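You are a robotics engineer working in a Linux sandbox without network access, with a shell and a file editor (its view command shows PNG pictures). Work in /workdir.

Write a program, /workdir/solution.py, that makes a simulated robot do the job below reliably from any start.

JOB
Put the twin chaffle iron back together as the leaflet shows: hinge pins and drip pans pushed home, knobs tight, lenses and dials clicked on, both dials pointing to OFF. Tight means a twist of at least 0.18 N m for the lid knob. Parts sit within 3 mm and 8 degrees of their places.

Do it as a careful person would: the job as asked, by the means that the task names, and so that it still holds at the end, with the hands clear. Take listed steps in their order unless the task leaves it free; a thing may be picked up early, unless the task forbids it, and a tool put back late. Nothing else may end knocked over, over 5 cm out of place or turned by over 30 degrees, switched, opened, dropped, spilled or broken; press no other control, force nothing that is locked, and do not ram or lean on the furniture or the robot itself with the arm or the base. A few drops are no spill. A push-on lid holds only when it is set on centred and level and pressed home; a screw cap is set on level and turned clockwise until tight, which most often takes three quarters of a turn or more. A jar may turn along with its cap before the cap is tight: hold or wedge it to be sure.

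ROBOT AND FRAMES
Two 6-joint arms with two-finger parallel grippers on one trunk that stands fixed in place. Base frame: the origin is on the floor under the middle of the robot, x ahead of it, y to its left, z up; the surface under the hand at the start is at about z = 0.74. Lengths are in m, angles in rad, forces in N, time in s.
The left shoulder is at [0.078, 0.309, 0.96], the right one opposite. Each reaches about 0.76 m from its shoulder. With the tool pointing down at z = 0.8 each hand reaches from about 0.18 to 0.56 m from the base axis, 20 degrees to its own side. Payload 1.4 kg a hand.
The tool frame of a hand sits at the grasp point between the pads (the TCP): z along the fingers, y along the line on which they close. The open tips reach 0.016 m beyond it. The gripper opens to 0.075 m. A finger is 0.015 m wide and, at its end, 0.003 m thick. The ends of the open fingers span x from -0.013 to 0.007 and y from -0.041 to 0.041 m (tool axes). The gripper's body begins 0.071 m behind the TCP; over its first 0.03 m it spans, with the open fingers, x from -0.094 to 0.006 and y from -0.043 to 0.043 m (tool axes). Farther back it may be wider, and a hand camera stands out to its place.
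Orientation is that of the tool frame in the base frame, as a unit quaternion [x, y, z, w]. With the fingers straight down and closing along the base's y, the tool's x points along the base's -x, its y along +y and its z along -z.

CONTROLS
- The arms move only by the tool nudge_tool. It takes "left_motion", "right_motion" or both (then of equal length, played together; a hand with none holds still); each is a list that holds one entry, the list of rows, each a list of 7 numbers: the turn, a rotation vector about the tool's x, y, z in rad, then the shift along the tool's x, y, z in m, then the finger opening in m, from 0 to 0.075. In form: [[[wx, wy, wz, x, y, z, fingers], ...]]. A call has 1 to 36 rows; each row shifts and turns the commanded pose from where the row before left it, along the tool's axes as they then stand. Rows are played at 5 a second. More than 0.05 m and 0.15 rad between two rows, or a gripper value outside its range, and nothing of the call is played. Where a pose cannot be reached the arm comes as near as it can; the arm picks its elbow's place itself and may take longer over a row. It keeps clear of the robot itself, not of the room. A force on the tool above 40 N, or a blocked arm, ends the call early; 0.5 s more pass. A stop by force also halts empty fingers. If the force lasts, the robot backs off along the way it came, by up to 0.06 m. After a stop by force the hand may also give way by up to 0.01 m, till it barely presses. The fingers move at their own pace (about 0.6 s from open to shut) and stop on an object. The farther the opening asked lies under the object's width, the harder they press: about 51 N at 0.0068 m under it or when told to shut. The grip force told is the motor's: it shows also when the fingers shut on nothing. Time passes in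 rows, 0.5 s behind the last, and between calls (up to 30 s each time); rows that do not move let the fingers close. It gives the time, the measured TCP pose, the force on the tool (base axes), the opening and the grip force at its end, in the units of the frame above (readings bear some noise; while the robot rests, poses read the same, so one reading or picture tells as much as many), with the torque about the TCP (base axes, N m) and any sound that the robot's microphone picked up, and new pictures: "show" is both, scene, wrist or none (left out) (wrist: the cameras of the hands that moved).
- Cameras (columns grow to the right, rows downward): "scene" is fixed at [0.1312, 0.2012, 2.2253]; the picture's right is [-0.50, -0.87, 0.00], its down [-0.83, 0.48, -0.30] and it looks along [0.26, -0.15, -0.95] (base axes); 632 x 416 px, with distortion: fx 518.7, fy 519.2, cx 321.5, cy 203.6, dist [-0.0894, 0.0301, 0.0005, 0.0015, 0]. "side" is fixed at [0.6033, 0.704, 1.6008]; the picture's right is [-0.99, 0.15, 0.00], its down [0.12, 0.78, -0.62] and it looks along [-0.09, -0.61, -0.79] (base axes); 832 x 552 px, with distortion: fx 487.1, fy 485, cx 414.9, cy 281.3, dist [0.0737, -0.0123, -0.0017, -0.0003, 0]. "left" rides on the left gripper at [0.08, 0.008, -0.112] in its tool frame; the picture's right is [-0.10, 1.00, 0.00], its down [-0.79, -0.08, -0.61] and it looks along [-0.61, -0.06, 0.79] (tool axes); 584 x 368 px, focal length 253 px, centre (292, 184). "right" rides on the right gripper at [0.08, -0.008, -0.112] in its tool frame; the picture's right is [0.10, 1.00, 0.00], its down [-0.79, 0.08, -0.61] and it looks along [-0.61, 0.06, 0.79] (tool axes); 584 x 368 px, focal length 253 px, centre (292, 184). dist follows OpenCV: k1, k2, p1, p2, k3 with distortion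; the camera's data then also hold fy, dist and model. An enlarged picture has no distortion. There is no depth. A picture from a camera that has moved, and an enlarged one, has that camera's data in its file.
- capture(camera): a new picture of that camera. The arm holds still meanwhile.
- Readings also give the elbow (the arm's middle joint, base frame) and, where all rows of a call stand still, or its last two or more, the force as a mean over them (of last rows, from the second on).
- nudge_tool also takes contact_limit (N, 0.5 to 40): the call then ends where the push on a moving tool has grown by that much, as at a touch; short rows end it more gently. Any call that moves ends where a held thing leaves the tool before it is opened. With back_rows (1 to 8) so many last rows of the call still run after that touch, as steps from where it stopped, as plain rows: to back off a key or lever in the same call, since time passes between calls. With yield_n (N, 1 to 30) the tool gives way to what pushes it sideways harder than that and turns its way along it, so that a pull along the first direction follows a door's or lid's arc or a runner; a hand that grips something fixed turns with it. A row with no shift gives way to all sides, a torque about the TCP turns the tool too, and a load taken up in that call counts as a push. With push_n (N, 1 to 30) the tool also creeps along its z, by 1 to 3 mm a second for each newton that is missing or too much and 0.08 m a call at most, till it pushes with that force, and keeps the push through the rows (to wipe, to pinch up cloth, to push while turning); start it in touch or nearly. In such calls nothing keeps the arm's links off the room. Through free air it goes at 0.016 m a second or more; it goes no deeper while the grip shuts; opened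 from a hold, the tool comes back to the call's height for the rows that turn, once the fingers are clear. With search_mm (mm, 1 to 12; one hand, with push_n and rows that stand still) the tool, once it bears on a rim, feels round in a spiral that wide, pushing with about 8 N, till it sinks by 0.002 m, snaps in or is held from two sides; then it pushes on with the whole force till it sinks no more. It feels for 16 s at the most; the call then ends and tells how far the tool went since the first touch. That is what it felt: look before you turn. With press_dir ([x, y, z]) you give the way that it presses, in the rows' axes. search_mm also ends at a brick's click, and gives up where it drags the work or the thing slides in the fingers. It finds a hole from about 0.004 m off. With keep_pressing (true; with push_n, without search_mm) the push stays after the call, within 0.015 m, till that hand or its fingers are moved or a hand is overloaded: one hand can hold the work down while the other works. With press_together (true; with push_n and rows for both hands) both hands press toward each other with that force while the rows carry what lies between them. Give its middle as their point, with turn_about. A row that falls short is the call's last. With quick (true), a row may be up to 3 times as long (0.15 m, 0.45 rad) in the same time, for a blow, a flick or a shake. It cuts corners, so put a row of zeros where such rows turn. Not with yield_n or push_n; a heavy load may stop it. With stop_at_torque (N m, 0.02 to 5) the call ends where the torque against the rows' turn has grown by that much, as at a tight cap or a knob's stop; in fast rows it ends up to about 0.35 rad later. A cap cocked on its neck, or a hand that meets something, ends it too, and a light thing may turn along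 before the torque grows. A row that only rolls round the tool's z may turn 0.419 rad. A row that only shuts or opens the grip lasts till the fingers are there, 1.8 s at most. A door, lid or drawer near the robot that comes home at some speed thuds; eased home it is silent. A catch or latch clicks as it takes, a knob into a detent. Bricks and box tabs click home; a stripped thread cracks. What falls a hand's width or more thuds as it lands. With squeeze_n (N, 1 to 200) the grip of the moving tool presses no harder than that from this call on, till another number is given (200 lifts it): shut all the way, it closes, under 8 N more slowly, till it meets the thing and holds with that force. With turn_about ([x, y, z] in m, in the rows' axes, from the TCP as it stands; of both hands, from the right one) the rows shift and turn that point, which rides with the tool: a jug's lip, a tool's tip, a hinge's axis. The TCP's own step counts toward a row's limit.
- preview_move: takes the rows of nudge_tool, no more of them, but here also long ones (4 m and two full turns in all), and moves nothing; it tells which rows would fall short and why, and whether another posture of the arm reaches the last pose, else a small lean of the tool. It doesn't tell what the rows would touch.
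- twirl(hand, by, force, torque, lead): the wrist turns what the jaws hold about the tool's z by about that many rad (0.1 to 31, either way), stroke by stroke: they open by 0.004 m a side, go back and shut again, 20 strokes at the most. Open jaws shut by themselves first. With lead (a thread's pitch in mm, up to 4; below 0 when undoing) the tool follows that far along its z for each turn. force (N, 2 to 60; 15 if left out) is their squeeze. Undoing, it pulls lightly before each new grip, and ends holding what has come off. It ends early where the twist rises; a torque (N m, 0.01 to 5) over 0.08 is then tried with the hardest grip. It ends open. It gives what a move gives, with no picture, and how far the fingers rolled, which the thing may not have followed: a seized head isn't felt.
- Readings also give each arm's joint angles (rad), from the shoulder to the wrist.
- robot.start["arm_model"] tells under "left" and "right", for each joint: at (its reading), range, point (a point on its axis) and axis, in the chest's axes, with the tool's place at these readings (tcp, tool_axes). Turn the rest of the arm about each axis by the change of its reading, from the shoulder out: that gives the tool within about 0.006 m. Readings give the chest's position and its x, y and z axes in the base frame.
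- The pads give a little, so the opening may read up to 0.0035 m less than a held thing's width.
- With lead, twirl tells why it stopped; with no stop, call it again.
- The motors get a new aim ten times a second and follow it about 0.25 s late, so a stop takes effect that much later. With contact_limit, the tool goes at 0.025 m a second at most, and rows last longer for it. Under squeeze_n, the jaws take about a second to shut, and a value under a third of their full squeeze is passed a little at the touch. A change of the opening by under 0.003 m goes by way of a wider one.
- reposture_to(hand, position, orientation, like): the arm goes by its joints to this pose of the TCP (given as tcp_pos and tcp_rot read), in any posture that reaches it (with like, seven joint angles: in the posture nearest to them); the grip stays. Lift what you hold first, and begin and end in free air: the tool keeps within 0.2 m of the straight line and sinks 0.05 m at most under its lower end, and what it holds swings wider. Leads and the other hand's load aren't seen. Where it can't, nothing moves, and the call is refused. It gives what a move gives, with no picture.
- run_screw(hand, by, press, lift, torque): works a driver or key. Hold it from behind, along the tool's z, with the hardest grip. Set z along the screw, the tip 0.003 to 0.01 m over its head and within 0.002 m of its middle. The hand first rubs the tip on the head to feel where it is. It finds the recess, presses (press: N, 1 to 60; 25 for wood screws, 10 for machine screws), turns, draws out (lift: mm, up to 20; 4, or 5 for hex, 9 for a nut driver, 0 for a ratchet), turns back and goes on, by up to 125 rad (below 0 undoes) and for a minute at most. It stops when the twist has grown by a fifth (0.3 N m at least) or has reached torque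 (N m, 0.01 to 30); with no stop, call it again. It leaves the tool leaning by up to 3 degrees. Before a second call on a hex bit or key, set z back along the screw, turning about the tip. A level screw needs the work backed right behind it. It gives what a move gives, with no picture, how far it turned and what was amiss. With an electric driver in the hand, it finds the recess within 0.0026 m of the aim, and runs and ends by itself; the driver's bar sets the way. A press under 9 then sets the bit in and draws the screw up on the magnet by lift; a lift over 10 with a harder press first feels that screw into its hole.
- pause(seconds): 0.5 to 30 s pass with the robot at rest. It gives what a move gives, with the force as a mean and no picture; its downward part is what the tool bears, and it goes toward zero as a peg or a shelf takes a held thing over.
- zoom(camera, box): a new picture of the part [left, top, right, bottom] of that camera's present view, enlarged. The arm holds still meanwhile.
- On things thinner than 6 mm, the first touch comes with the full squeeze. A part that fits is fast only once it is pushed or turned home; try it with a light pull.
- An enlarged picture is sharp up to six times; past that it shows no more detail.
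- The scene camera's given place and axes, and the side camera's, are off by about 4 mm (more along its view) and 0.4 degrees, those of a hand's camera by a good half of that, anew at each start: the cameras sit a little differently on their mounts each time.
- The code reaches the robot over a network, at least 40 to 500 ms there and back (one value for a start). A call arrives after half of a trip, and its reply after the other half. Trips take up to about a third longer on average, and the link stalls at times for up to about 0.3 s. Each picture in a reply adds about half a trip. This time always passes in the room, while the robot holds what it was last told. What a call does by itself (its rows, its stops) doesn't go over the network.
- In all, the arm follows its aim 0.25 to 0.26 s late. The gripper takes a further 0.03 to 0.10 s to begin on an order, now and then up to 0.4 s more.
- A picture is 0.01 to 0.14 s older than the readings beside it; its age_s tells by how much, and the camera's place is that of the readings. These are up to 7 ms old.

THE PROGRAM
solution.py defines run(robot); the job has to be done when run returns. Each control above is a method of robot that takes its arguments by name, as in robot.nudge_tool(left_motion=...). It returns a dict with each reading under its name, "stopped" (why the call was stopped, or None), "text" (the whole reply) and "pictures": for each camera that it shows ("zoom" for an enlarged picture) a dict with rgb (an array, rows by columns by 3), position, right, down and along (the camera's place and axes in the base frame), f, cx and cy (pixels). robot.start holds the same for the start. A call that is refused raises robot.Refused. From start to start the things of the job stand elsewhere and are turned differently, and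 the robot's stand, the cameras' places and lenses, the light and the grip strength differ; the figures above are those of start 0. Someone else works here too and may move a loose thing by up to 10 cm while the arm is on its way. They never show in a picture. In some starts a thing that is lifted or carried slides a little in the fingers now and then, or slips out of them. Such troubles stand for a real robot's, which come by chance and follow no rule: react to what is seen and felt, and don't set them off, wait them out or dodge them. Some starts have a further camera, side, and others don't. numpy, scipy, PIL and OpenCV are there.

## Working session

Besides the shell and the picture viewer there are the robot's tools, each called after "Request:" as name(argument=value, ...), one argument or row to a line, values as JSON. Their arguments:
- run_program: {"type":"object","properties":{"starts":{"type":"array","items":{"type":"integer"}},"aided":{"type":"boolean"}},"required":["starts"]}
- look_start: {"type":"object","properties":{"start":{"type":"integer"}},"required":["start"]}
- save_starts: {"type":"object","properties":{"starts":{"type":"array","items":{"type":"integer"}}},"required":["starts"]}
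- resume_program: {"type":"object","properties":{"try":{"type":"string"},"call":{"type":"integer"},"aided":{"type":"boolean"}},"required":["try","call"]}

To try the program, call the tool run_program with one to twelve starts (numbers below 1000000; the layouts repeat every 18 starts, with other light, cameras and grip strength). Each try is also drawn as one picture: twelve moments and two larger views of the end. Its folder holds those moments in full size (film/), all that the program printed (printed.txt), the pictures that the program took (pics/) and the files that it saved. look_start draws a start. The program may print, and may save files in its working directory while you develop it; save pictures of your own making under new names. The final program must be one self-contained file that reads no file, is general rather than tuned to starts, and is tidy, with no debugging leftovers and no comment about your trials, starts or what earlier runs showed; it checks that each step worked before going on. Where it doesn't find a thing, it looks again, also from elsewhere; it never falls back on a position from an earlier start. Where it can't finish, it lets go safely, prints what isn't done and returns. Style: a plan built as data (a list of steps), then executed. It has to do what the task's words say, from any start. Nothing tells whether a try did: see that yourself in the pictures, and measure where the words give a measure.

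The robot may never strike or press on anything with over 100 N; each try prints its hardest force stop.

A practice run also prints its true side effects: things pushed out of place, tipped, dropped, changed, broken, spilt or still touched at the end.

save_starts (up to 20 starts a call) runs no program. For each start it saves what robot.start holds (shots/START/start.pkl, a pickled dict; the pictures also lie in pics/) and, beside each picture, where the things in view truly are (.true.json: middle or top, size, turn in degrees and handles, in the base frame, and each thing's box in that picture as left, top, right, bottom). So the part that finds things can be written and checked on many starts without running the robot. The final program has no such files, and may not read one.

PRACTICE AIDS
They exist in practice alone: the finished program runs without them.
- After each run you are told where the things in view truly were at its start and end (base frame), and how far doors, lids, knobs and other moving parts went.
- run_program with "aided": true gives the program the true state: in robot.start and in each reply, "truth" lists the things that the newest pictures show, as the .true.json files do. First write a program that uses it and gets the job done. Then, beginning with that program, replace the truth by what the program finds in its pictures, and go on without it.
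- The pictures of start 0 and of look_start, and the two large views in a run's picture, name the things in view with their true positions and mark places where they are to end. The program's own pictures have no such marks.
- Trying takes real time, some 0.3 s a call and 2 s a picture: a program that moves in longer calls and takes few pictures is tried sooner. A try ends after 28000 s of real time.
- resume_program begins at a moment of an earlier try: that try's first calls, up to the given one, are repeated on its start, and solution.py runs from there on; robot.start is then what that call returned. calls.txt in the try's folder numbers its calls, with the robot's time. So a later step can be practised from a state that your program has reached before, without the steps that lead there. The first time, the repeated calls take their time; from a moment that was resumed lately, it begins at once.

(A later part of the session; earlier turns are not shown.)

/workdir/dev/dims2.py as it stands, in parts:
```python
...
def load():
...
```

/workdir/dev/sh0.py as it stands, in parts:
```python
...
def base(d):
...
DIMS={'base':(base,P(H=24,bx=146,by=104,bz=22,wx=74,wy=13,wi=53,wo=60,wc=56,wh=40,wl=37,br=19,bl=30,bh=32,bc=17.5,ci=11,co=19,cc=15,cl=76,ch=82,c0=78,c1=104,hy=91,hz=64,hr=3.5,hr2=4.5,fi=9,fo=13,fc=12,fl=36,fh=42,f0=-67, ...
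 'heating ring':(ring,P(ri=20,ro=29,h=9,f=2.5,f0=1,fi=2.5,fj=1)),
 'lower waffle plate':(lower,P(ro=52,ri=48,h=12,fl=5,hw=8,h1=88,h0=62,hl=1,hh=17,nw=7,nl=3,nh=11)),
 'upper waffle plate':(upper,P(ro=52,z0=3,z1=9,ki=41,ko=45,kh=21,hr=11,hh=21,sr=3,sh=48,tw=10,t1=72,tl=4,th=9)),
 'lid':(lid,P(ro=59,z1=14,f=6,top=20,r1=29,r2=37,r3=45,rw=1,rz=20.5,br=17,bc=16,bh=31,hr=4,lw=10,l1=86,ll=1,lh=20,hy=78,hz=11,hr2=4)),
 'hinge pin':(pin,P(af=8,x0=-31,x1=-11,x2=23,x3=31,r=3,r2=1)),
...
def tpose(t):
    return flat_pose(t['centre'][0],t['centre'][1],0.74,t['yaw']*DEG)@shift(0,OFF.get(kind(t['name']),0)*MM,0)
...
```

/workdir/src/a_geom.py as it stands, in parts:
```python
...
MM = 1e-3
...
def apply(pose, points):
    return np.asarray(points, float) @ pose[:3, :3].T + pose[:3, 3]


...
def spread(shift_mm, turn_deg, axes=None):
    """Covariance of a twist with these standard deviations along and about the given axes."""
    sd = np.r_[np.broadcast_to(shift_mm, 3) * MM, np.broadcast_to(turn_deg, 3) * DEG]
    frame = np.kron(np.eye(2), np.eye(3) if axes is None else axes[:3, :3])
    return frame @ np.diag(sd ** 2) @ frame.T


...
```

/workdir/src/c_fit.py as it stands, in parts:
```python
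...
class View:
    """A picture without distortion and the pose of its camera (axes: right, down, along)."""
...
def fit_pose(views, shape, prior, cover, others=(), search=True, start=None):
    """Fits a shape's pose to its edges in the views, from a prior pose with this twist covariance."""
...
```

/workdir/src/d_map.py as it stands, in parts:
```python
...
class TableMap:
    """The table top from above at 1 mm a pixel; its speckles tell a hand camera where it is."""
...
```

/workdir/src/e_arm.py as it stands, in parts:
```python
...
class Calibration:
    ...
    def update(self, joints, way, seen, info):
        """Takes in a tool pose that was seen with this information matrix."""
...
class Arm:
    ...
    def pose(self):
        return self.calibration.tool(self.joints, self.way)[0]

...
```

View /tmp/a.png

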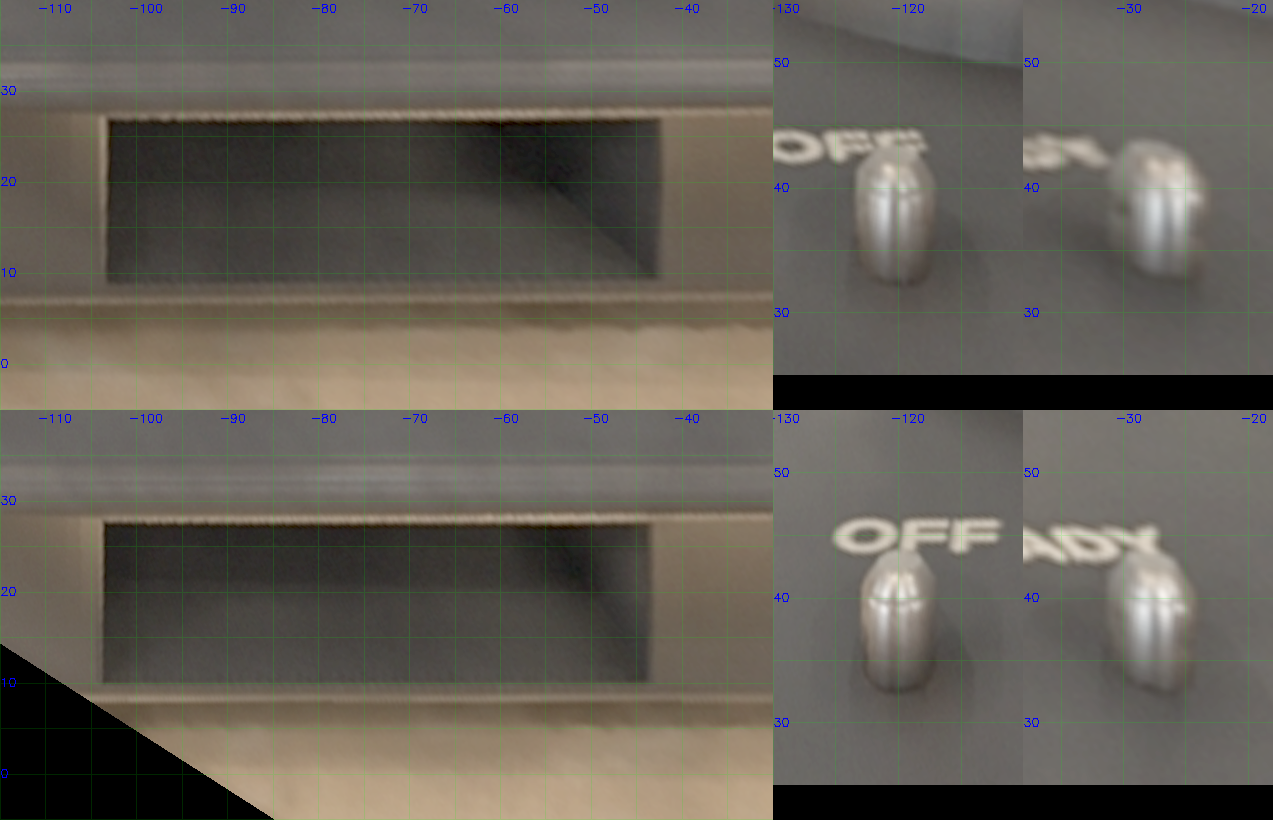

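```bash
cd /workdir/dev; export OMP_NUM_THREADS=1 OPENBLAS_NUM_THREADS=1; cat > v.py <<'E'
from sh0 import *
np.set_printoptions(precision=2)
pts={'base':[(0,-50,34),(0,80,34),(130,70,34)],'heating ring':[(24,0,9),(-24,0,9)],'lower waffle plate':[(20,20,8),(0,-75,16)],'upper waffle plate':[(25,0,8),(0,62,6)],'teal iron lid':[(52,0,18),(-52,0,18)],'yellow iron lid':[(52,0,18),(-52,0,18)],'hinge pin':[(-22,0,14)],'drip pan':[(0,12,1)],'lid knob':[(0,0,20)],'heat dial':[(0,-3,18)],'lamp lens':[(0,0,10)]}
out={k:[] for k in pts}; out['table']=[]; out['boss']=[]
for s in range(18,27):
    D=pickle.load(open(f'../runs/007_start{s}/S.pkl','rb')); vs=[View(p) for p in D['mosaic']]
    M=TableMap(vs); eye=vs[0].pose[:3,3]; tb=np.median(M.rgb[300:1300,200:600].reshape(-1,3),0)
    t=D['truth'][0]; d=DIMS['base'][1]; d.update(H=34,wh=50,wl=47.3,bl=41,bh=42,wy=14,wc=55.4,cl=81.9,cc=11.1,c1=102,hz=72,fh=50,fl=47.5,sh=27,py=-82,py2=-82,bz=31.5)
    off=fit_pose(vs,base(d),tpose(t),spread((6,6,0.01),(0.01,0.01,0.5))).pose[:3,3]-tpose(t)[:3,3]
    f=np.log((cv2.GaussianBlur(M.rgb,(0,0),1)+4.)/(tb+4)); F=np.dstack([f[...,0]-f[...,1],f[...,1]-f[...,2],f.mean(2)])
    def at(P):
        P=eye+(P-eye)*(eye[2]-0.74)/(eye[2]-P[2]); u,v=np.round((P[:2]-M.LOW)/MM).astype(int); return F[v,u]
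    for t in D['truth']:
        k='base' if 'base' in t['name'] else t['name']
        for p in pts[k]: out[k].append(at(apply(tpose(t),np.array(p)*MM)+off))
        if k=='base': out['boss'].append(at(apply(tpose(t),[0.074,0.014,0.042])+off))
        elif 'plate' not in k and 'lid' not in k[-3:]:
            for a in range(4): out['table'].append(at(apply(tpose(t),[0.042*np.cos(a*1.57+.8),0.042*np.sin(a*1.57+.8),0])+off))
for k,v in out.items(): v=np.array(v); print(f'{k:20s}',np.median(v,0),np.percentile(v,2,0),np.percentile(v,98,0))
E
python v.py
```

```text
base                 [-0.15 -0.21 -0.8 ] [-0.18 -0.23 -1.09] [-0.11 -0.16 -0.4 ]
heating ring         [ 0.43  0.51 -0.73] [ 0.38  0.41 -1.17] [ 0.48  0.65 -0.36]
lower waffle plate   [-0.09 -0.17 -1.35] [-0.14 -0.24 -1.58] [-0.04 -0.12 -0.98]
upper waffle plate   [-0.09 -0.18 -1.14] [-0.11 -0.22 -1.46] [-0.07 -0.15 -0.46]
teal iron lid        [-1.06 -0.15 -0.5 ] [-1.13 -0.17 -0.66] [-0.64 -0.13 -0.28]
yellow iron lid      [ 0.11  1.08 -0.27] [ 0.08  0.59 -0.4 ] [ 0.13  1.2  -0.05]
hinge pin            [-0.11 -0.17 -0.06] [-0.16 -0.2  -0.16] [-0.07 -0.13  0.26]
drip pan             [-0.12 -0.18 -0.28] [-0.16 -0.22 -0.38] [-0.07 -0.12 -0.16]
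lid knob             [-0.08 -0.16 -1.33] [-0.1  -0.19 -1.41] [-0.03 -0.12 -1.17]
heat dial            [-0.11 -0.12  0.36] [-0.13 -0.15 -0.21] [-0.09 -0.1   0.49]
lamp lens            [ 0.58  1.05 -0.61] [ 0.55  0.71 -0.79] [ 0.6   1.12 -0.5 ]
table                [-0.01 -0.    0.  ] [-0.13 -0.18 -1.06] [0.03 0.04 0.26]
boss                 [-0.09 -0.07  0.32] [-0.1  -0.09  0.26] [-0.08 -0.06  0.42]
```

```bash
cd /workdir; ls; ls src dev; wc -l src/* dev/*.py; cat dev/m.sh
```

```text
dev
pics
runs
shots
solution.py
src
start0
dev:
b.sh
common.py
dims.pkl
dims1.py
dims2.py
e1.py
e2.py
e3.py
e4.py
e5.py
e6.py
fing.py
fing2.py
fit0.py
fr.py
k.py
kin.py
lib0.py
loc0.py
m.sh
meas.py
sh0.py
t.py
v.py
v2.py

src:
a_geom.py
b_shape_core.py
c_fit.py
d_map.py
e_arm.py
  190 src/a_geom.py
  106 src/b_shape_core.py
  185 src/c_fit.py
  103 src/d_map.py
  182 src/e_arm.py
   41 dev/common.py
   34 dev/dims1.py
   92 dev/dims2.py
   19 dev/e1.py
   32 dev/e2.py
   57 dev/e3.py
   24 dev/e4.py
   36 dev/e5.py
   29 dev/e6.py
   18 dev/fing.py
   45 dev/fing2.py
   44 dev/fit0.py
   29 dev/fr.py
   11 dev/k.py
   19 dev/kin.py
  100 dev/lib0.py
   84 dev/loc0.py
   25 dev/meas.py
  102 dev/sh0.py
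   22 dev/t.py
   19 dev/v.py
   10 dev/v2.py
 1658 total
#!/bin/bash
cd /workdir; cat src/[a-y]_*.py > solution.py; for f in "$@"; do cat dev/$f >> solution.py; done
```

```bash
cd /workdir; cat src/a_geom.py src/b_shape_core.py
```

```text
"""Puts the twin chaffle iron together as its leaflet shows.

The scene camera maps the table top and finds the parts. The speckles of that map and the
edges of the iron tell each hand camera where it truly is, which corrects the arms' readings.
Every part is measured in the fingers, set in place by feel, and looked at afterwards.
"""
import math
from dataclasses import dataclass, field

import cv2
import numpy as np

cv2.setNumThreads(1)

MM = 1e-3
DEG = math.pi / 180
TABLE = 0.74
UP = np.array([0.0, 0.0, 1.0])


class Setback(Exception):
    """A move or a check did not come off; the step may be tried anew."""


# ---------------------------------------------------------------- poses

def unit(v):
    v = np.asarray(v, float)
    return v / np.maximum(np.linalg.norm(v, axis=-1, keepdims=True), 1e-12)


def wrap(angle):
    return (angle + math.pi) % (2 * math.pi) - math.pi


def rotation(vector):
    return cv2.Rodrigues(np.asarray(vector, float).reshape(3, 1))[0]


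def rotation_vector(matrix):
    sine = 0.5 * np.array([matrix[2, 1] - matrix[1, 2], matrix[0, 2] - matrix[2, 0], matrix[1, 0] - matrix[0, 1]])
    size, cosine = np.linalg.norm(sine), 0.5 * (np.trace(matrix) - 1)
    if cosine < -0.9:
        return cv2.Rodrigues(np.ascontiguousarray(matrix))[0].ravel()
    return sine * (math.atan2(size, cosine) / size if size > 1e-12 else 1.0)


def turn(axis, angle):
    """4 x 4 turns about the x, y or z axis (0, 1, 2), for one angle or an array of them."""
    angle = np.asarray(angle, float)
    out = np.zeros(angle.shape + (4, 4))
    i, j = (axis + 1) % 3, (axis + 2) % 3
    out[..., axis, axis] = out[..., 3, 3] = 1
    out[..., i, i] = out[..., j, j] = np.cos(angle)
    out[..., j, i] = np.sin(angle)
    out[..., i, j] = -out[..., j, i]
    return out


def shift(x, y=None, z=None):
    out = np.eye(4)
    out[:3, 3] = x if y is None else (x, y, z)
    return out


def flat_pose(x, y, z, yaw):
    return shift(x, y, z) @ turn(2, yaw)


def inverse(pose):
    out = np.eye(4)
    out[:3, :3] = pose[:3, :3].T
    out[:3, 3] = -pose[:3, :3].T @ pose[:3, 3]
    return out


def apply(pose, points):
    return np.asarray(points, float) @ pose[:3, :3].T + pose[:3, 3]


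def yaw_of(pose):
    return math.atan2(pose[1, 0] - pose[0, 1], pose[0, 0] + pose[1, 1])


def tilt_of(pose):
    return math.acos(min(1.0, max(-1.0, pose[2, 2])))


def twisted(pose, twist):
    """The pose shifted by twist[:3] and turned about its own origin by twist[3:], in outer axes."""
    out = pose.copy()
    out[:3, :3] = rotation(twist[3:]) @ pose[:3, :3]
    out[:3, 3] += twist[:3]
    return out


def twist_between(start, end):
    return np.r_[end[:3, 3] - start[:3, 3], rotation_vector(end[:3, :3] @ start[:3, :3].T)]


def lever(arms):
    """Matrices that take a twist about an origin to the motion of points at these offsets."""
    arms = np.asarray(arms, float)
    out = np.zeros(arms.shape[:-1] + (3, 6))
    for i in range(3):
        j, k = (i + 1) % 3, (i + 2) % 3
        out[..., i, i] = 1
        out[..., i, 3 + j] = arms[..., k]
        out[..., i, 3 + k] = -arms[..., j]
    return out


def carry_twist(offset):
    """Takes a twist about one origin to the same motion about an origin at this offset."""
    out = np.eye(6)
    out[:3] = lever(offset)
    return out


def spread(shift_mm, turn_deg, axes=None):
    """Covariance of a twist with these standard deviations along and about the given axes."""
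    sd = np.r_[np.broadcast_to(shift_mm, 3) * MM, np.broadcast_to(turn_deg, 3) * DEG]
    frame = np.kron(np.eye(2), np.eye(3) if axes is None else axes[:3, :3])
    return frame @ np.diag(sd ** 2) @ frame.T


def line(start, end, steps):
    twist = twist_between(start, end)
    return [twisted(start, twist * (i + 1) / steps) for i in range(steps)]


# ---------------------------------------------------------------- arm kinematics

JOINT_LOW = np.array([-2.583, -1.535, 0.035, -1.535, 0.035, -2.059])
JOINT_HIGH = np.array([3.019, 2.059, 3.054, 1.535, 3.106, 2.059])
UPPER_ARM, FOREARM, ELBOW_BEND = 0.264, math.hypot(0.245, 0.06), math.atan2(0.06, 0.245)
WRIST_LINK, TOOL_OFFSET = 0.074, np.array([0.044, 0.0, 0.1663])
LINK_OFFSETS = [shift(0.02, 0, 0), shift(0, 0, UPPER_ARM), shift(-0.06, 0, 0.245), shift(0, 0, WRIST_LINK),
                np.eye(4), shift(TOOL_OFFSET)]
JOINT_AXES = (2, 1, 1, 1, 0, 2)
POINTING_DOWN = np.diag([-1.0, 1.0, -1.0, 1.0])


def shoulder(side):
    """Side is 1 for the left arm and -1 for the right."""
    return np.array([0.06, 0.3 * side, 0.96])


def chain(side, joints):
    """Tool pose, joint positions and joint axes."""
    signs = (-side, 1, 1, 1, -side, -side)
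    pose, points, axes = shift(shoulder(side)), np.zeros((6, 3)), np.zeros((6, 3))
    for i, axis in enumerate(JOINT_AXES):
        points[i], axes[i] = pose[:3, 3], signs[i] * pose[:3, axis]
        pose = pose @ turn(axis, signs[i] * (joints[i] - (math.pi / 2 if i == 4 else 0))) @ LINK_OFFSETS[i]
    return pose, points, axes


def jacobian(points, axes, at):
    return np.vstack([np.cross(axes, at - points).T, axes.T])


def solve_joints(side, poses):
    """Joint angles for one tool pose or an array of them; NaN where it is out of reach."""
    turns = poses[..., :3, :3]
    wrist = poses[..., :3, 3] - turns @ TOOL_OFFSET - shoulder(side)
    swing = np.arctan2(wrist[..., 1], wrist[..., 0])
    local = turn(2, -swing)[..., :3, :3] @ turns
    pitch = np.arctan2(local[..., 0, 2], local[..., 2, 2]) % (2 * math.pi)
    lean = -np.arcsin(np.clip(local[..., 1, 2], -1, 1))
    roll = np.arctan2(local[..., 1, 0], local[..., 1, 1])
    out = np.hypot(wrist[..., 0], wrist[..., 1]) - 0.02 - WRIST_LINK * np.sin(pitch)
    up = wrist[..., 2] - WRIST_LINK * np.cos(pitch)
    cosine = (out ** 2 + up ** 2 - UPPER_ARM ** 2 - FOREARM ** 2) / (2 * UPPER_ARM * FOREARM)
    elbow = np.arccos(np.where(np.abs(cosine) <= 1, cosine, np.nan))
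    lift = np.arctan2(out, up) - np.arctan2(FOREARM * np.sin(elbow), UPPER_ARM + FOREARM * np.cos(elbow))
    return np.stack([-side * swing, lift, elbow + ELBOW_BEND, pitch - lift - elbow - ELBOW_BEND,
                     math.pi / 2 - side * lean, -side * roll], -1)


def joint_room(joints):
    """How far the joints are from their ends and the elbow from straight; negative if beyond."""
    room = np.minimum(joints - JOINT_LOW, JOINT_HIGH - joints).min(-1)
    return np.nan_to_num(np.minimum(room, 0.5 * (joints[..., 2] - ELBOW_BEND - 0.15)), nan=-1.0)


def hand_turn(heading, tilt):
    """Fingers down with the camera at the back, leaning by tilt toward the heading."""
    return turn(2, heading) @ turn(1, -np.asarray(tilt, float)) @ POINTING_DOWN


# ---------------------------------------------------------------- shapes

class Shape:
    """A thing in its own frame, given in mm: solids that hide and block, and edges that show in pictures."""
    SKIN = 0.35 * MM

    def __init__(self, spacing):
        self.spacing = spacing
        self.tubes, self.blocks, self.corners, self.barrels, self.rims = [], [], [], [], []
        self.marks = np.zeros((0, 7))

    def tube(self, x, y, inner, outer, low, high):
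        self.tubes.append(np.array([x, y, inner, outer, low, high]) * MM)

    def prism(self, axis, outline, low, high):
        """A convex solid: an outline in the two other axes (in cyclic order), drawn out along this axis."""
        outline = np.array(outline, float)
        order = np.argsort([(axis + 1) % 3, (axis + 2) % 3, axis])
        sides = unit((np.roll(outline, -1, 0) - outline)[:, ::-1] * (1, -1))
        sides *= np.sign((sides * (outline - outline.mean(0))).sum(1))[:, None]
        normals = np.vstack([np.c_[sides, np.zeros(len(sides))], [0, 0, 1], [0, 0, -1]])[:, order]
        self.blocks.append((normals, np.r_[(sides * outline).sum(1), high, -low] * MM))
        ends = [np.c_[outline, np.full(len(outline), end)][:, order] for end in (low, high)]
        self.corners.append(np.vstack(ends) * MM)
        return ends

    def block(self, xs, ys, zs):
        return self.prism(2, [(xs[0], ys[0]), (xs[1], ys[0]), (xs[1], ys[1]), (xs[0], ys[1])], *zs)

    def mark(self, points, tangents, weight):
        self.marks = np.vstack([self.marks, np.c_[points * MM, tangents, np.full(len(points), weight)]])

    def stroke(self, start, end, weight=1.0):
        start, end = np.array(start, float), np.array(end, float)
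        count = max(2, round(np.linalg.norm(end - start) / self.spacing))
        share = (np.arange(count)[:, None] + 0.8) / (count + 0.6)
        self.mark(start + share * (end - start), np.tile(unit(end - start), (count, 1)), weight)

    def frame(self, ends, weight=1.0):
        """Marks all edges of a prism."""
        for i in range(len(ends[0])):
            self.stroke(ends[0][i], ends[1][i], weight)
            for end in ends:
                self.stroke(end[i - 1], end[i], weight)

    def circle(self, centre, radius, weight=1.0, axis=2):
        count = max(8, round(2 * math.pi * radius / self.spacing))
        angle = np.arange(count) * 2 * math.pi / count
        radial = np.roll(np.c_[np.zeros(count), np.cos(angle), np.sin(angle)], axis, 1)
        self.mark(np.array(centre) + radius * radial, np.cross(np.eye(3)[axis], radial), weight)

    def barrel(self, start, end, radius, end_radius=None, weight=1.0):
        """A round surface whose outline depends on where it is seen from."""
        ends = np.array([start, end], float) * MM
        count = max(2, round(np.linalg.norm(ends[1] - ends[0]) / (self.spacing * MM)))
        self.barrels.append((ends, radius * MM, (radius if end_radius is None else end_radius) * MM, weight, count))

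    def rounded(self, centre, radius, fillet, weight=1.0):
        """A rounded rim (a torus about z) whose outline depends on where it is seen from."""
        count = max(8, round(2 * math.pi * (radius + abs(fillet)) / self.spacing))
        self.rims.append((np.array(centre) * MM, radius * MM, fillet * MM, weight, count))

    def edges(self, eye):
        marks = [self.marks]
        for (start, end), first, last, weight, count in self.barrels:
            axis = unit(end - start)
            toward = unit(eye - start - axis * ((eye - start) @ axis))
            sine = min(first / max((eye - start) @ toward, 1e-6), 0.9)
            share = (np.arange(count)[:, None] + 0.8) / (count + 0.6)
            for hand in (1, -1):
                out = hand * np.cross(axis, toward) * math.sqrt(1 - sine ** 2) + toward * sine
                a, b = start + first * out, end + last * out
                marks.append(np.c_[a + share * (b - a), np.tile(np.r_[unit(b - a), weight], (count, 1))])
        for centre, radius, fillet, weight, count in self.rims:
            angle = np.arange(count) * 2 * math.pi / count
            radial = np.c_[np.cos(angle), np.sin(angle), np.zeros(count)]
            tangent, core = np.cross(UP, radial), centre + radius * radial
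            out = unit(np.cross(tangent, eye - core))
            out *= np.sign((out * radial).sum(1, keepdims=True) + 1e-9)
            marks.append(np.c_[core + fillet * out, tangent, np.full(count, weight)])
        marks = np.vstack(marks)
        return marks[:, :3], marks[:, 3:6], marks[:, 6]

    def hides(self, points, eye):
        """Which of the points a solid hides from the eye."""
        way = eye - points
        way = np.where(np.abs(way) < 1e-9, 1e-9, way)
        hidden = np.zeros(len(points), bool)
        for normals, limits in self.blocks:
            rate = way @ normals.T
            cross = (limits - self.SKIN - points @ normals.T) / np.where(np.abs(rate) < 1e-12, 1e-12, rate)
            hidden |= np.where(rate < 0, cross, 0).max(1, initial=0) < np.where(rate > 0, cross, 1).min(1, initial=1)
        level = (way[:, :2] ** 2).sum(1)
        for x, y, inner, outer, low, high in self.tubes:
            offset = points[:, :2] - (x, y)
            middle = -(offset * way[:, :2]).sum(1) / level
            miss = (offset ** 2).sum(1) / level - middle ** 2
            half = np.sqrt(np.maximum((outer - self.SKIN) ** 2 / level - miss, 0))
            a, b = (low + self.SKIN - points[:, 2]) / way[:, 2], (high - self.SKIN - points[:, 2]) / way[:, 2]
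            enter = np.maximum(np.maximum(np.minimum(a, b), middle - half), 0)
            leave = np.minimum(np.minimum(np.maximum(a, b), middle + half), 1)
            bore = np.sqrt(np.maximum((inner + self.SKIN) ** 2 / level - miss, 0)) * (inner > 0)
            hidden |= (enter < leave) & ((enter < middle - bore) | (leave > middle + bore))
        return hidden
```

```bash
cd /workdir; cat src/c_fit.py src/d_map.py
```

```text
# ---------------------------------------------------------------- pictures and edge fitting

class View:
    """A picture without distortion and the pose of its camera (axes: right, down, along)."""

    def __init__(self, picture, pose=None):
        self.rgb = np.ascontiguousarray(picture["rgb"], np.uint8)
        self.focal = float(picture["f"])
        self.centre = np.array([picture["cx"], picture["cy"]], float) - 0.5
        self.size = np.array(self.rgb.shape[1::-1])
        self.pose = given_pose(picture) if pose is None else pose

    def project(self, points):
        local = apply(inverse(self.pose), points)
        depth = np.maximum(local[..., 2], 1e-3)
        return local[..., :2] / depth[..., None] * self.focal + self.centre, depth

    def motion(self, points):
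        """Pixels per metre for small moves of the points."""
        pixels, depth = self.project(points)
        axes = self.pose[:3, :3].T
        slope = (pixels - self.centre) / self.focal
        return (axes[:2] - slope[..., None] * axes[2]) * (self.focal / depth)[..., None, None]

    def rays(self, pixels):
        slope = (np.asarray(pixels, float) - self.centre) / self.focal
        return np.concatenate([slope, np.ones(slope.shape[:-1] + (1,))], -1) @ self.pose[:3, :3].T

    def on_plane(self, pixels, height):
        rays = self.rays(pixels)
        return self.pose[:3, 3] + rays * (height - self.pose[2, 3]) / np.minimum(rays[..., 2:], -1e-6)

    def inside(self, pixels, border=0):
        return np.all((pixels >= border) & (pixels <= self.size - 1 - border), -1)


def given_pose(picture):
    axes = np.column_stack([picture[k] for k in ("right", "down", "along")]).astype(float)
    left, _, right = np.linalg.svd(axes)
    pose = shift(np.asarray(picture["position"], float))
    pose[:3, :3] = left @ right
    return pose


def tone(rgb):
    """Channels in which a step between two dark surfaces counts about as much as between bright ones."""
    root = np.sqrt(rgb.astype(np.float32) + 4)
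    return cv2.transform(root, np.array([[0.33, 0.34, 0.33], [0.5, 0, -0.5], [-0.35, 0.7, -0.35]], np.float32))


@dataclass
class Fit:
    """A fitted pose, its covariance, the share of the expected edges that was seen, and their number."""
    pose: np.ndarray
    cover: np.ndarray
    seen: float
    count: int


class EdgeSet:
    """The edges of a shape that one view should show at a pose."""
    HALF_STEP = 0.35

    def __init__(self, view, shape, pose, others):
        eye = view.pose[:3, 3]
        points, tangents, self.weight = shape.edges(apply(inverse(pose), eye))
        self.local = points
        points, tangents = apply(pose, points), tangents @ pose[:3, :3].T
        pixels, depth = view.project(points)
        keep = view.inside(pixels, 3) & (depth > 0.02)
        for solid, place in [(shape, pose), *others]:
            back = inverse(place)
            keep[keep] = ~solid.hides(apply(back, points[keep]), apply(back, eye))
        motion = view.motion(points)
        along = np.einsum("nij,nj->ni", motion, tangents)
        length = np.linalg.norm(along, axis=1) * depth / view.focal
        keep &= length > 0.2
        along = unit(along[keep])
        self.view, self.local, self.pixels, self.depth = view, self.local[keep], pixels[keep], depth[keep]
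        self.weight = self.weight[keep] * np.minimum(length[keep], 1)
        self.along, self.normal = along, along[:, ::-1] * (1, -1)
        self.slope = motion[keep] @ lever(points[keep] - pose[:3, 3])

    def scorer(self, blur, reach):
        """A function that rates twists by how well the edges then lie on steps in the picture."""
        low = np.maximum(self.pixels.min(0) - reach - 4 * blur, 0).astype(int)
        high = np.minimum(self.pixels.max(0) + reach + 4 * blur + 1, self.view.size).astype(int)
        scale = min(1.0, 1.2 / blur)
        crop = tone(self.view.rgb[low[1]:high[1], low[0]:high[0]])
        size = np.maximum(np.round((high - low) * scale).astype(int), 2)
        crop = cv2.GaussianBlur(cv2.resize(crop, tuple(size), interpolation=cv2.INTER_AREA), (0, 0), 0.9)
        du, dv = cv2.Sobel(crop, -1, 1, 0, scale=0.3), cv2.Sobel(crop, -1, 0, 1, scale=0.3)
        tensor = np.dstack([(du * du).sum(2), 2 * (du * dv).sum(2), (dv * dv).sum(2)])
        pick = slice(None, None, max(1, len(self.pixels) // 160))
        scale = size / (high - low)
        start = ((self.pixels[pick] - low + 0.5) * scale - 0.5).astype(np.float32)
        slope = (self.slope[pick] * scale[:, None]).astype(np.float32)
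        nx, ny = self.normal[pick].T
        form = np.stack([nx * nx - ny * ny, 2 * nx * ny, ny * ny - nx * nx], -1).astype(np.float32)
        weight = self.weight[pick] * len(self.pixels) / len(start)

        def rate(twists):
            at = start + (twists.astype(np.float32) @ slope.reshape(-1, 6).T).reshape(len(twists), -1, 2)
            power = np.einsum("snk,nk->sn", cv2.remap(tensor, at, None, cv2.INTER_LINEAR), form)
            step = np.sqrt(np.maximum(power, 0))
            return (step / (step + 2 * self.HALF_STEP)) @ weight
        return rate

    def steps(self, reach):
        """Offsets (pixels along the normals) and strengths of the steps near each edge point."""
        stride = max(0.75, self.view.focal / self.depth.mean() * 0.1 * MM)
        offsets = np.arange(-math.ceil(reach / stride) - 3, math.ceil(reach / stride) + 4) * stride
        line_up = self.pixels[:, None] + offsets[:, None] * self.normal[:, None]
        profile = 0
        for aside in (-2, -1, 0, 1, 2):
            at = (line_up + aside * stride * self.along[:, None]).astype(np.float32)
            sample = cv2.remap(self.view.rgb, at, None, cv2.INTER_LINEAR, borderMode=cv2.BORDER_REPLICATE)
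            profile = profile + 0.2 * sample.astype(np.float32)
        toned = tone(profile)
        step = np.linalg.norm(toned[:, 3:-1] + toned[:, 4:] - toned[:, 1:-3] - toned[:, :-4], axis=2) / 2
        sharp = np.linalg.norm(2 * (profile[:, 3:-1] - profile[:, 1:-3]) + profile[:, 4:] - profile[:, :-4], axis=2)
        before, here, after = sharp[:, :-2], sharp[:, 1:-1], sharp[:, 2:]
        peak = (here > before) & (here >= after)
        fine = 0.5 * (before - after) / np.minimum(before - 2 * here + after, -1e-6)
        step = step[:, 1:-1]
        return offsets[3:-3] + np.where(peak, fine, 0) * stride, peak * step ** 2 / (step ** 2 + self.HALF_STEP ** 2)


def search_pose(sets, cover, pose_offset):
    """The twist within the prior that lays the edges best on the pictures, found by sampling."""
    random = np.random.default_rng(0)
    values, vectors = np.linalg.eigh(cover)
    root = vectors * np.sqrt(np.maximum(values, 0))
    centre = np.linalg.lstsq(root, pose_offset, rcond=None)[0]
    total = sum(s.weight.sum() for s in sets)
    reaches = [np.sqrt((np.einsum("nij,jk->nik", s.slope, root) ** 2).sum((1, 2))).mean() for s in sets]
    best, width = np.zeros((1, 6)) + centre, 1.2
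    for share in (0.25, 0.12, 0.06):
        raters = [s.scorer(max(1.0, r * share), 3 * r) for s, r in zip(sets, reaches)]
        for _ in range(2):
            draws = np.vstack([best, best[random.integers(len(best), size=300)] + width * random.normal(size=(300, 6))])
            score = sum(rate(draws @ root.T) for rate in raters) / total - 0.002 * ((draws - centre) ** 2).sum(1)
            best, width = draws[np.argsort(-score)[:12]], width * 0.55
    return root @ best[0]


def fit_pose(views, shape, prior, cover, others=(), search=True, start=None):
    """Fits a shape's pose to its edges in the views, from a prior pose with this twist covariance."""
    pose = prior if start is None else start
    known = np.linalg.inv(cover)

    def edge_sets():
        sets = [EdgeSet(view, shape, pose, others) for view in views]
        return [s for s in sets if len(s.pixels) >= 4]

    sets = edge_sets()
    if sets and search:
        pose = twisted(pose, search_pose(sets, cover, twist_between(pose, prior)))
        sets = edge_sets()
    info, seen, count = known, 0.0, 0
    for gates in ((0.9, 0.7, 0.5), (0.45, 0.3, 0.25, 0.25)):
        if not sets:
            break
        offset, twist, found = twist_between(prior, pose), np.zeros(6), []
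        for s in sets:
            per_mm = np.maximum(s.view.focal / s.depth * MM, 2.4)[:, None]
            found.append((np.einsum("ni,nij->nj", s.normal, s.slope), per_mm, *s.steps(2.5 * gates[0] * per_mm.mean())))
        for gate in gates:
            info, pull, hit = known.copy(), -known @ offset, 0.0
            for s, (slope, per_mm, offsets, strength) in zip(sets, found):
                trust = strength * np.exp(-0.5 * ((offsets - (slope @ twist)[:, None]) / (gate * per_mm)) ** 2)
                rows, choice = np.arange(len(trust)), trust.argmax(1)
                weight = s.weight * trust[rows, choice]
                hit += weight.sum()
                weight = weight / (0.3 * per_mm[:, 0]) ** 2
                info += slope.T @ (slope * weight[:, None])
                pull += slope.T @ (weight * offsets[rows, choice])
            twist = np.linalg.solve(info, pull)
        pose = twisted(pose, twist)
        seen, count = hit / sum(s.weight.sum() for s in sets), sum(len(s.pixels) for s in sets)
        if gates[-1] > 0.25:
            sets = edge_sets()
    return Fit(pose, np.linalg.inv(info), seen, count)



# ---------------------------------------------------------------- the table top as a map

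class TableMap:
    """The table top from above at 1 mm a pixel; its speckles tell a hand camera where it is."""
    LOW, SIZE = np.array([0.1, -0.8]), np.array([860, 1560])
    PATCH, PATCHES = 14, 60

    def __init__(self, views):
        total = np.zeros((*self.SIZE[::-1], 4), np.float32)
        for view in views:
            fade = np.minimum.outer(*[np.minimum(np.arange(n), np.arange(n)[::-1]) for n in view.size[::-1]])
            fade = np.minimum(fade, 20).astype(np.float32)[..., None]
            total += self.flatten(view, np.dstack([view.rgb * fade, fade]), (0, 0), self.SIZE)
        self.rgb = (total[..., :3] / np.maximum(total[..., 3:], 1e-3)).astype(np.uint8)
        self.speckles = self.bare = None

    def flatten(self, view, image, corner, size):
        back = inverse(view.pose)
        lens = np.array([[view.focal, 0, view.centre[0]], [0, view.focal, view.centre[1]], [0, 0, 1]])
        origin = apply(back, np.r_[self.LOW + np.array(corner) * MM, TABLE])
        warp = lens @ np.column_stack([back[:3, 0] * MM, back[:3, 1] * MM, origin])
        return cv2.warpPerspective(image, warp, tuple(map(int, size)), flags=cv2.INTER_LINEAR | cv2.WARP_INVERSE_MAP)

    def learn(self, bare):
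        """Takes the speckles from where the table is bare."""
        self.bare = cv2.erode(bare.astype(np.uint8), np.ones((5, 5), np.uint8))
        self.speckles = self.grain(self.rgb, self.bare)

    @staticmethod
    def grain(rgb, mask):
        mask = mask.astype(np.float32)
        level = np.log(cv2.transform(rgb.astype(np.float32), np.ones((1, 3))) + 30) * mask
        fine, coarse = (cv2.GaussianBlur(level, (0, 0), s) / (cv2.GaussianBlur(mask, (0, 0), s) + 1e-4) for s in (1, 4))
        return np.clip((fine - coarse) * mask, -0.08, 0.08)

    def matches(self, view, mask, reach):
        """Pairs of points: where patches seem to lie by the view's pose, and where the map has them."""
        half = self.PATCH + (4 if reach > 8 else 0)
        foot, radius = (view.pose[:2, 3] - self.LOW) / MM, min(3.2 * (view.pose[2, 3] - TABLE), 0.36) / MM
        low = np.clip(foot - radius, reach, self.SIZE - reach).astype(int)
        size = np.clip(foot + radius, reach, self.SIZE - reach).astype(int) - low
        if size.min() < 4 * half:
            return np.zeros((0, 3)), np.zeros((0, 2))
        valid = (self.flatten(view, mask, low, size) > 250).astype(np.uint8)
        valid &= cv2.circle(np.zeros_like(valid), tuple(map(int, foot - low)), int(radius), 1, -1)
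        valid &= self.bare[low[1]:low[1] + size[1], low[0]:low[0] + size[0]]
        cover = cv2.blur(valid.astype(np.float32), (2 * half + 1,) * 2, borderType=cv2.BORDER_CONSTANT)
        spots = np.argwhere(cover[half:-half:half, half:-half:half] > 0.7)[:, ::-1] * half + half
        spots = spots[np.unique(np.linspace(0, len(spots) - 1, min(len(spots), self.PATCHES)).astype(int))]
        grain = self.grain(self.flatten(view, view.rgb, low, size), valid)
        seem, true = [], []
        for u, v in spots:
            x, y = low + (u, v)
            window = self.speckles[y - half - reach:y + half + reach + 1, x - half - reach:x + half + reach + 1]
            score = cv2.matchTemplate(window, grain[v - half:v + half + 1, u - half:u + half + 1], cv2.TM_CCOEFF_NORMED)
            _, best, _, (i, j) = cv2.minMaxLoc(score)
            if best > (0.3 if reach > 8 else 0.45) and 0 < i < 2 * reach and 0 < j < 2 * reach:
                fine = [0.5 * (a - b) / min(a + b - 2 * best, -1e-6) for a, b in (score[j, i - 1:i + 2:2], score[j - 1:j + 2:2, i])]
                seem.append((x, y))
                true.append((x + i - reach + fine[0], y + j - reach + fine[1]))
        seem, true = (self.LOW + np.reshape(p, (-1, 2)) * MM for p in (seem, true))
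        return np.c_[seem, np.full(len(seem), TABLE)], true

    def locate(self, view, cover, mask):
        """Corrects the view's pose, known to this twist covariance; None if the speckles do not tell."""
        prior, known, random = view.pose, np.linalg.inv(cover), np.random.default_rng(0)
        grid = np.stack(np.meshgrid(*map(np.arange, view.size)), -1)[::4, ::4]
        steep = (unit(view.rays(grid))[..., 2] < -0.28).astype(np.uint8) * 255
        mask = mask & cv2.resize(steep, tuple(view.size), interpolation=cv2.INTER_NEAREST)
        doubt = math.sqrt(np.trace(cover[:3, :3]) + np.trace(cover[3:, 3:]) * 0.25 ** 2) / MM
        for reach in [r for r in (48, 20, 7) if r < 8 * doubt + 3] + [3]:
            seem, true = self.matches(view, mask, reach)
            if len(seem) < 6:
                view.pose = prior
                return None
            rays = apply(inverse(view.pose), seem)
            noise = 0.4 * MM * np.maximum(np.linalg.norm(rays, axis=1) ** 2 / (view.pose[2, 3] - TABLE) / 0.35, 1) ** 0.7
            gate, weight = max(0.06 * reach, 1.0) * MM, None
            for _ in range(4):
                way = rays @ view.pose[:3, :3].T
                way *= (TABLE - view.pose[2, 3]) / way[:, 2:]
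                slope = lever(way)
                slope = slope[:, :2] - (way[:, :2] / way[:, 2:])[..., None] * slope[:, 2:]
                miss, offset = true - view.pose[:2, 3] - way[:, :2], twist_between(prior, view.pose)
                infos, pulls = np.einsum("nki,nkj->nij", slope, slope), np.einsum("nki,nk->ni", slope, miss)
                if weight is None:
                    trios = random.integers(len(miss), size=(150, 3))
                    guesses = np.linalg.solve(known * gate ** 2 / 4 + infos[trios].sum(1),
                                              (pulls[trios].sum(1) - known @ offset * gate ** 2 / 4)[..., None])[..., 0]
                    left = np.linalg.norm(miss - np.einsum("nki,gi->gnk", slope, guesses), axis=2)
                    left = left[np.exp(-0.5 * (left / gate) ** 2).sum(1).argmax()]
                else:
                    left = np.linalg.norm(miss, axis=1)
                agree = np.exp(-0.5 * (left / np.maximum(gate, 1.5 * noise)) ** 2)
                weight = agree / noise ** 2
                info = known + np.tensordot(weight, infos, 1)
                view.pose = twisted(view.pose, np.linalg.solve(info, weight @ pulls - known @ offset))
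        if agree.sum() < max(6, 0.5 * len(agree)):
            view.pose = prior
            return None
        return Fit(view.pose, np.linalg.inv(info), agree.mean(), len(agree))
```

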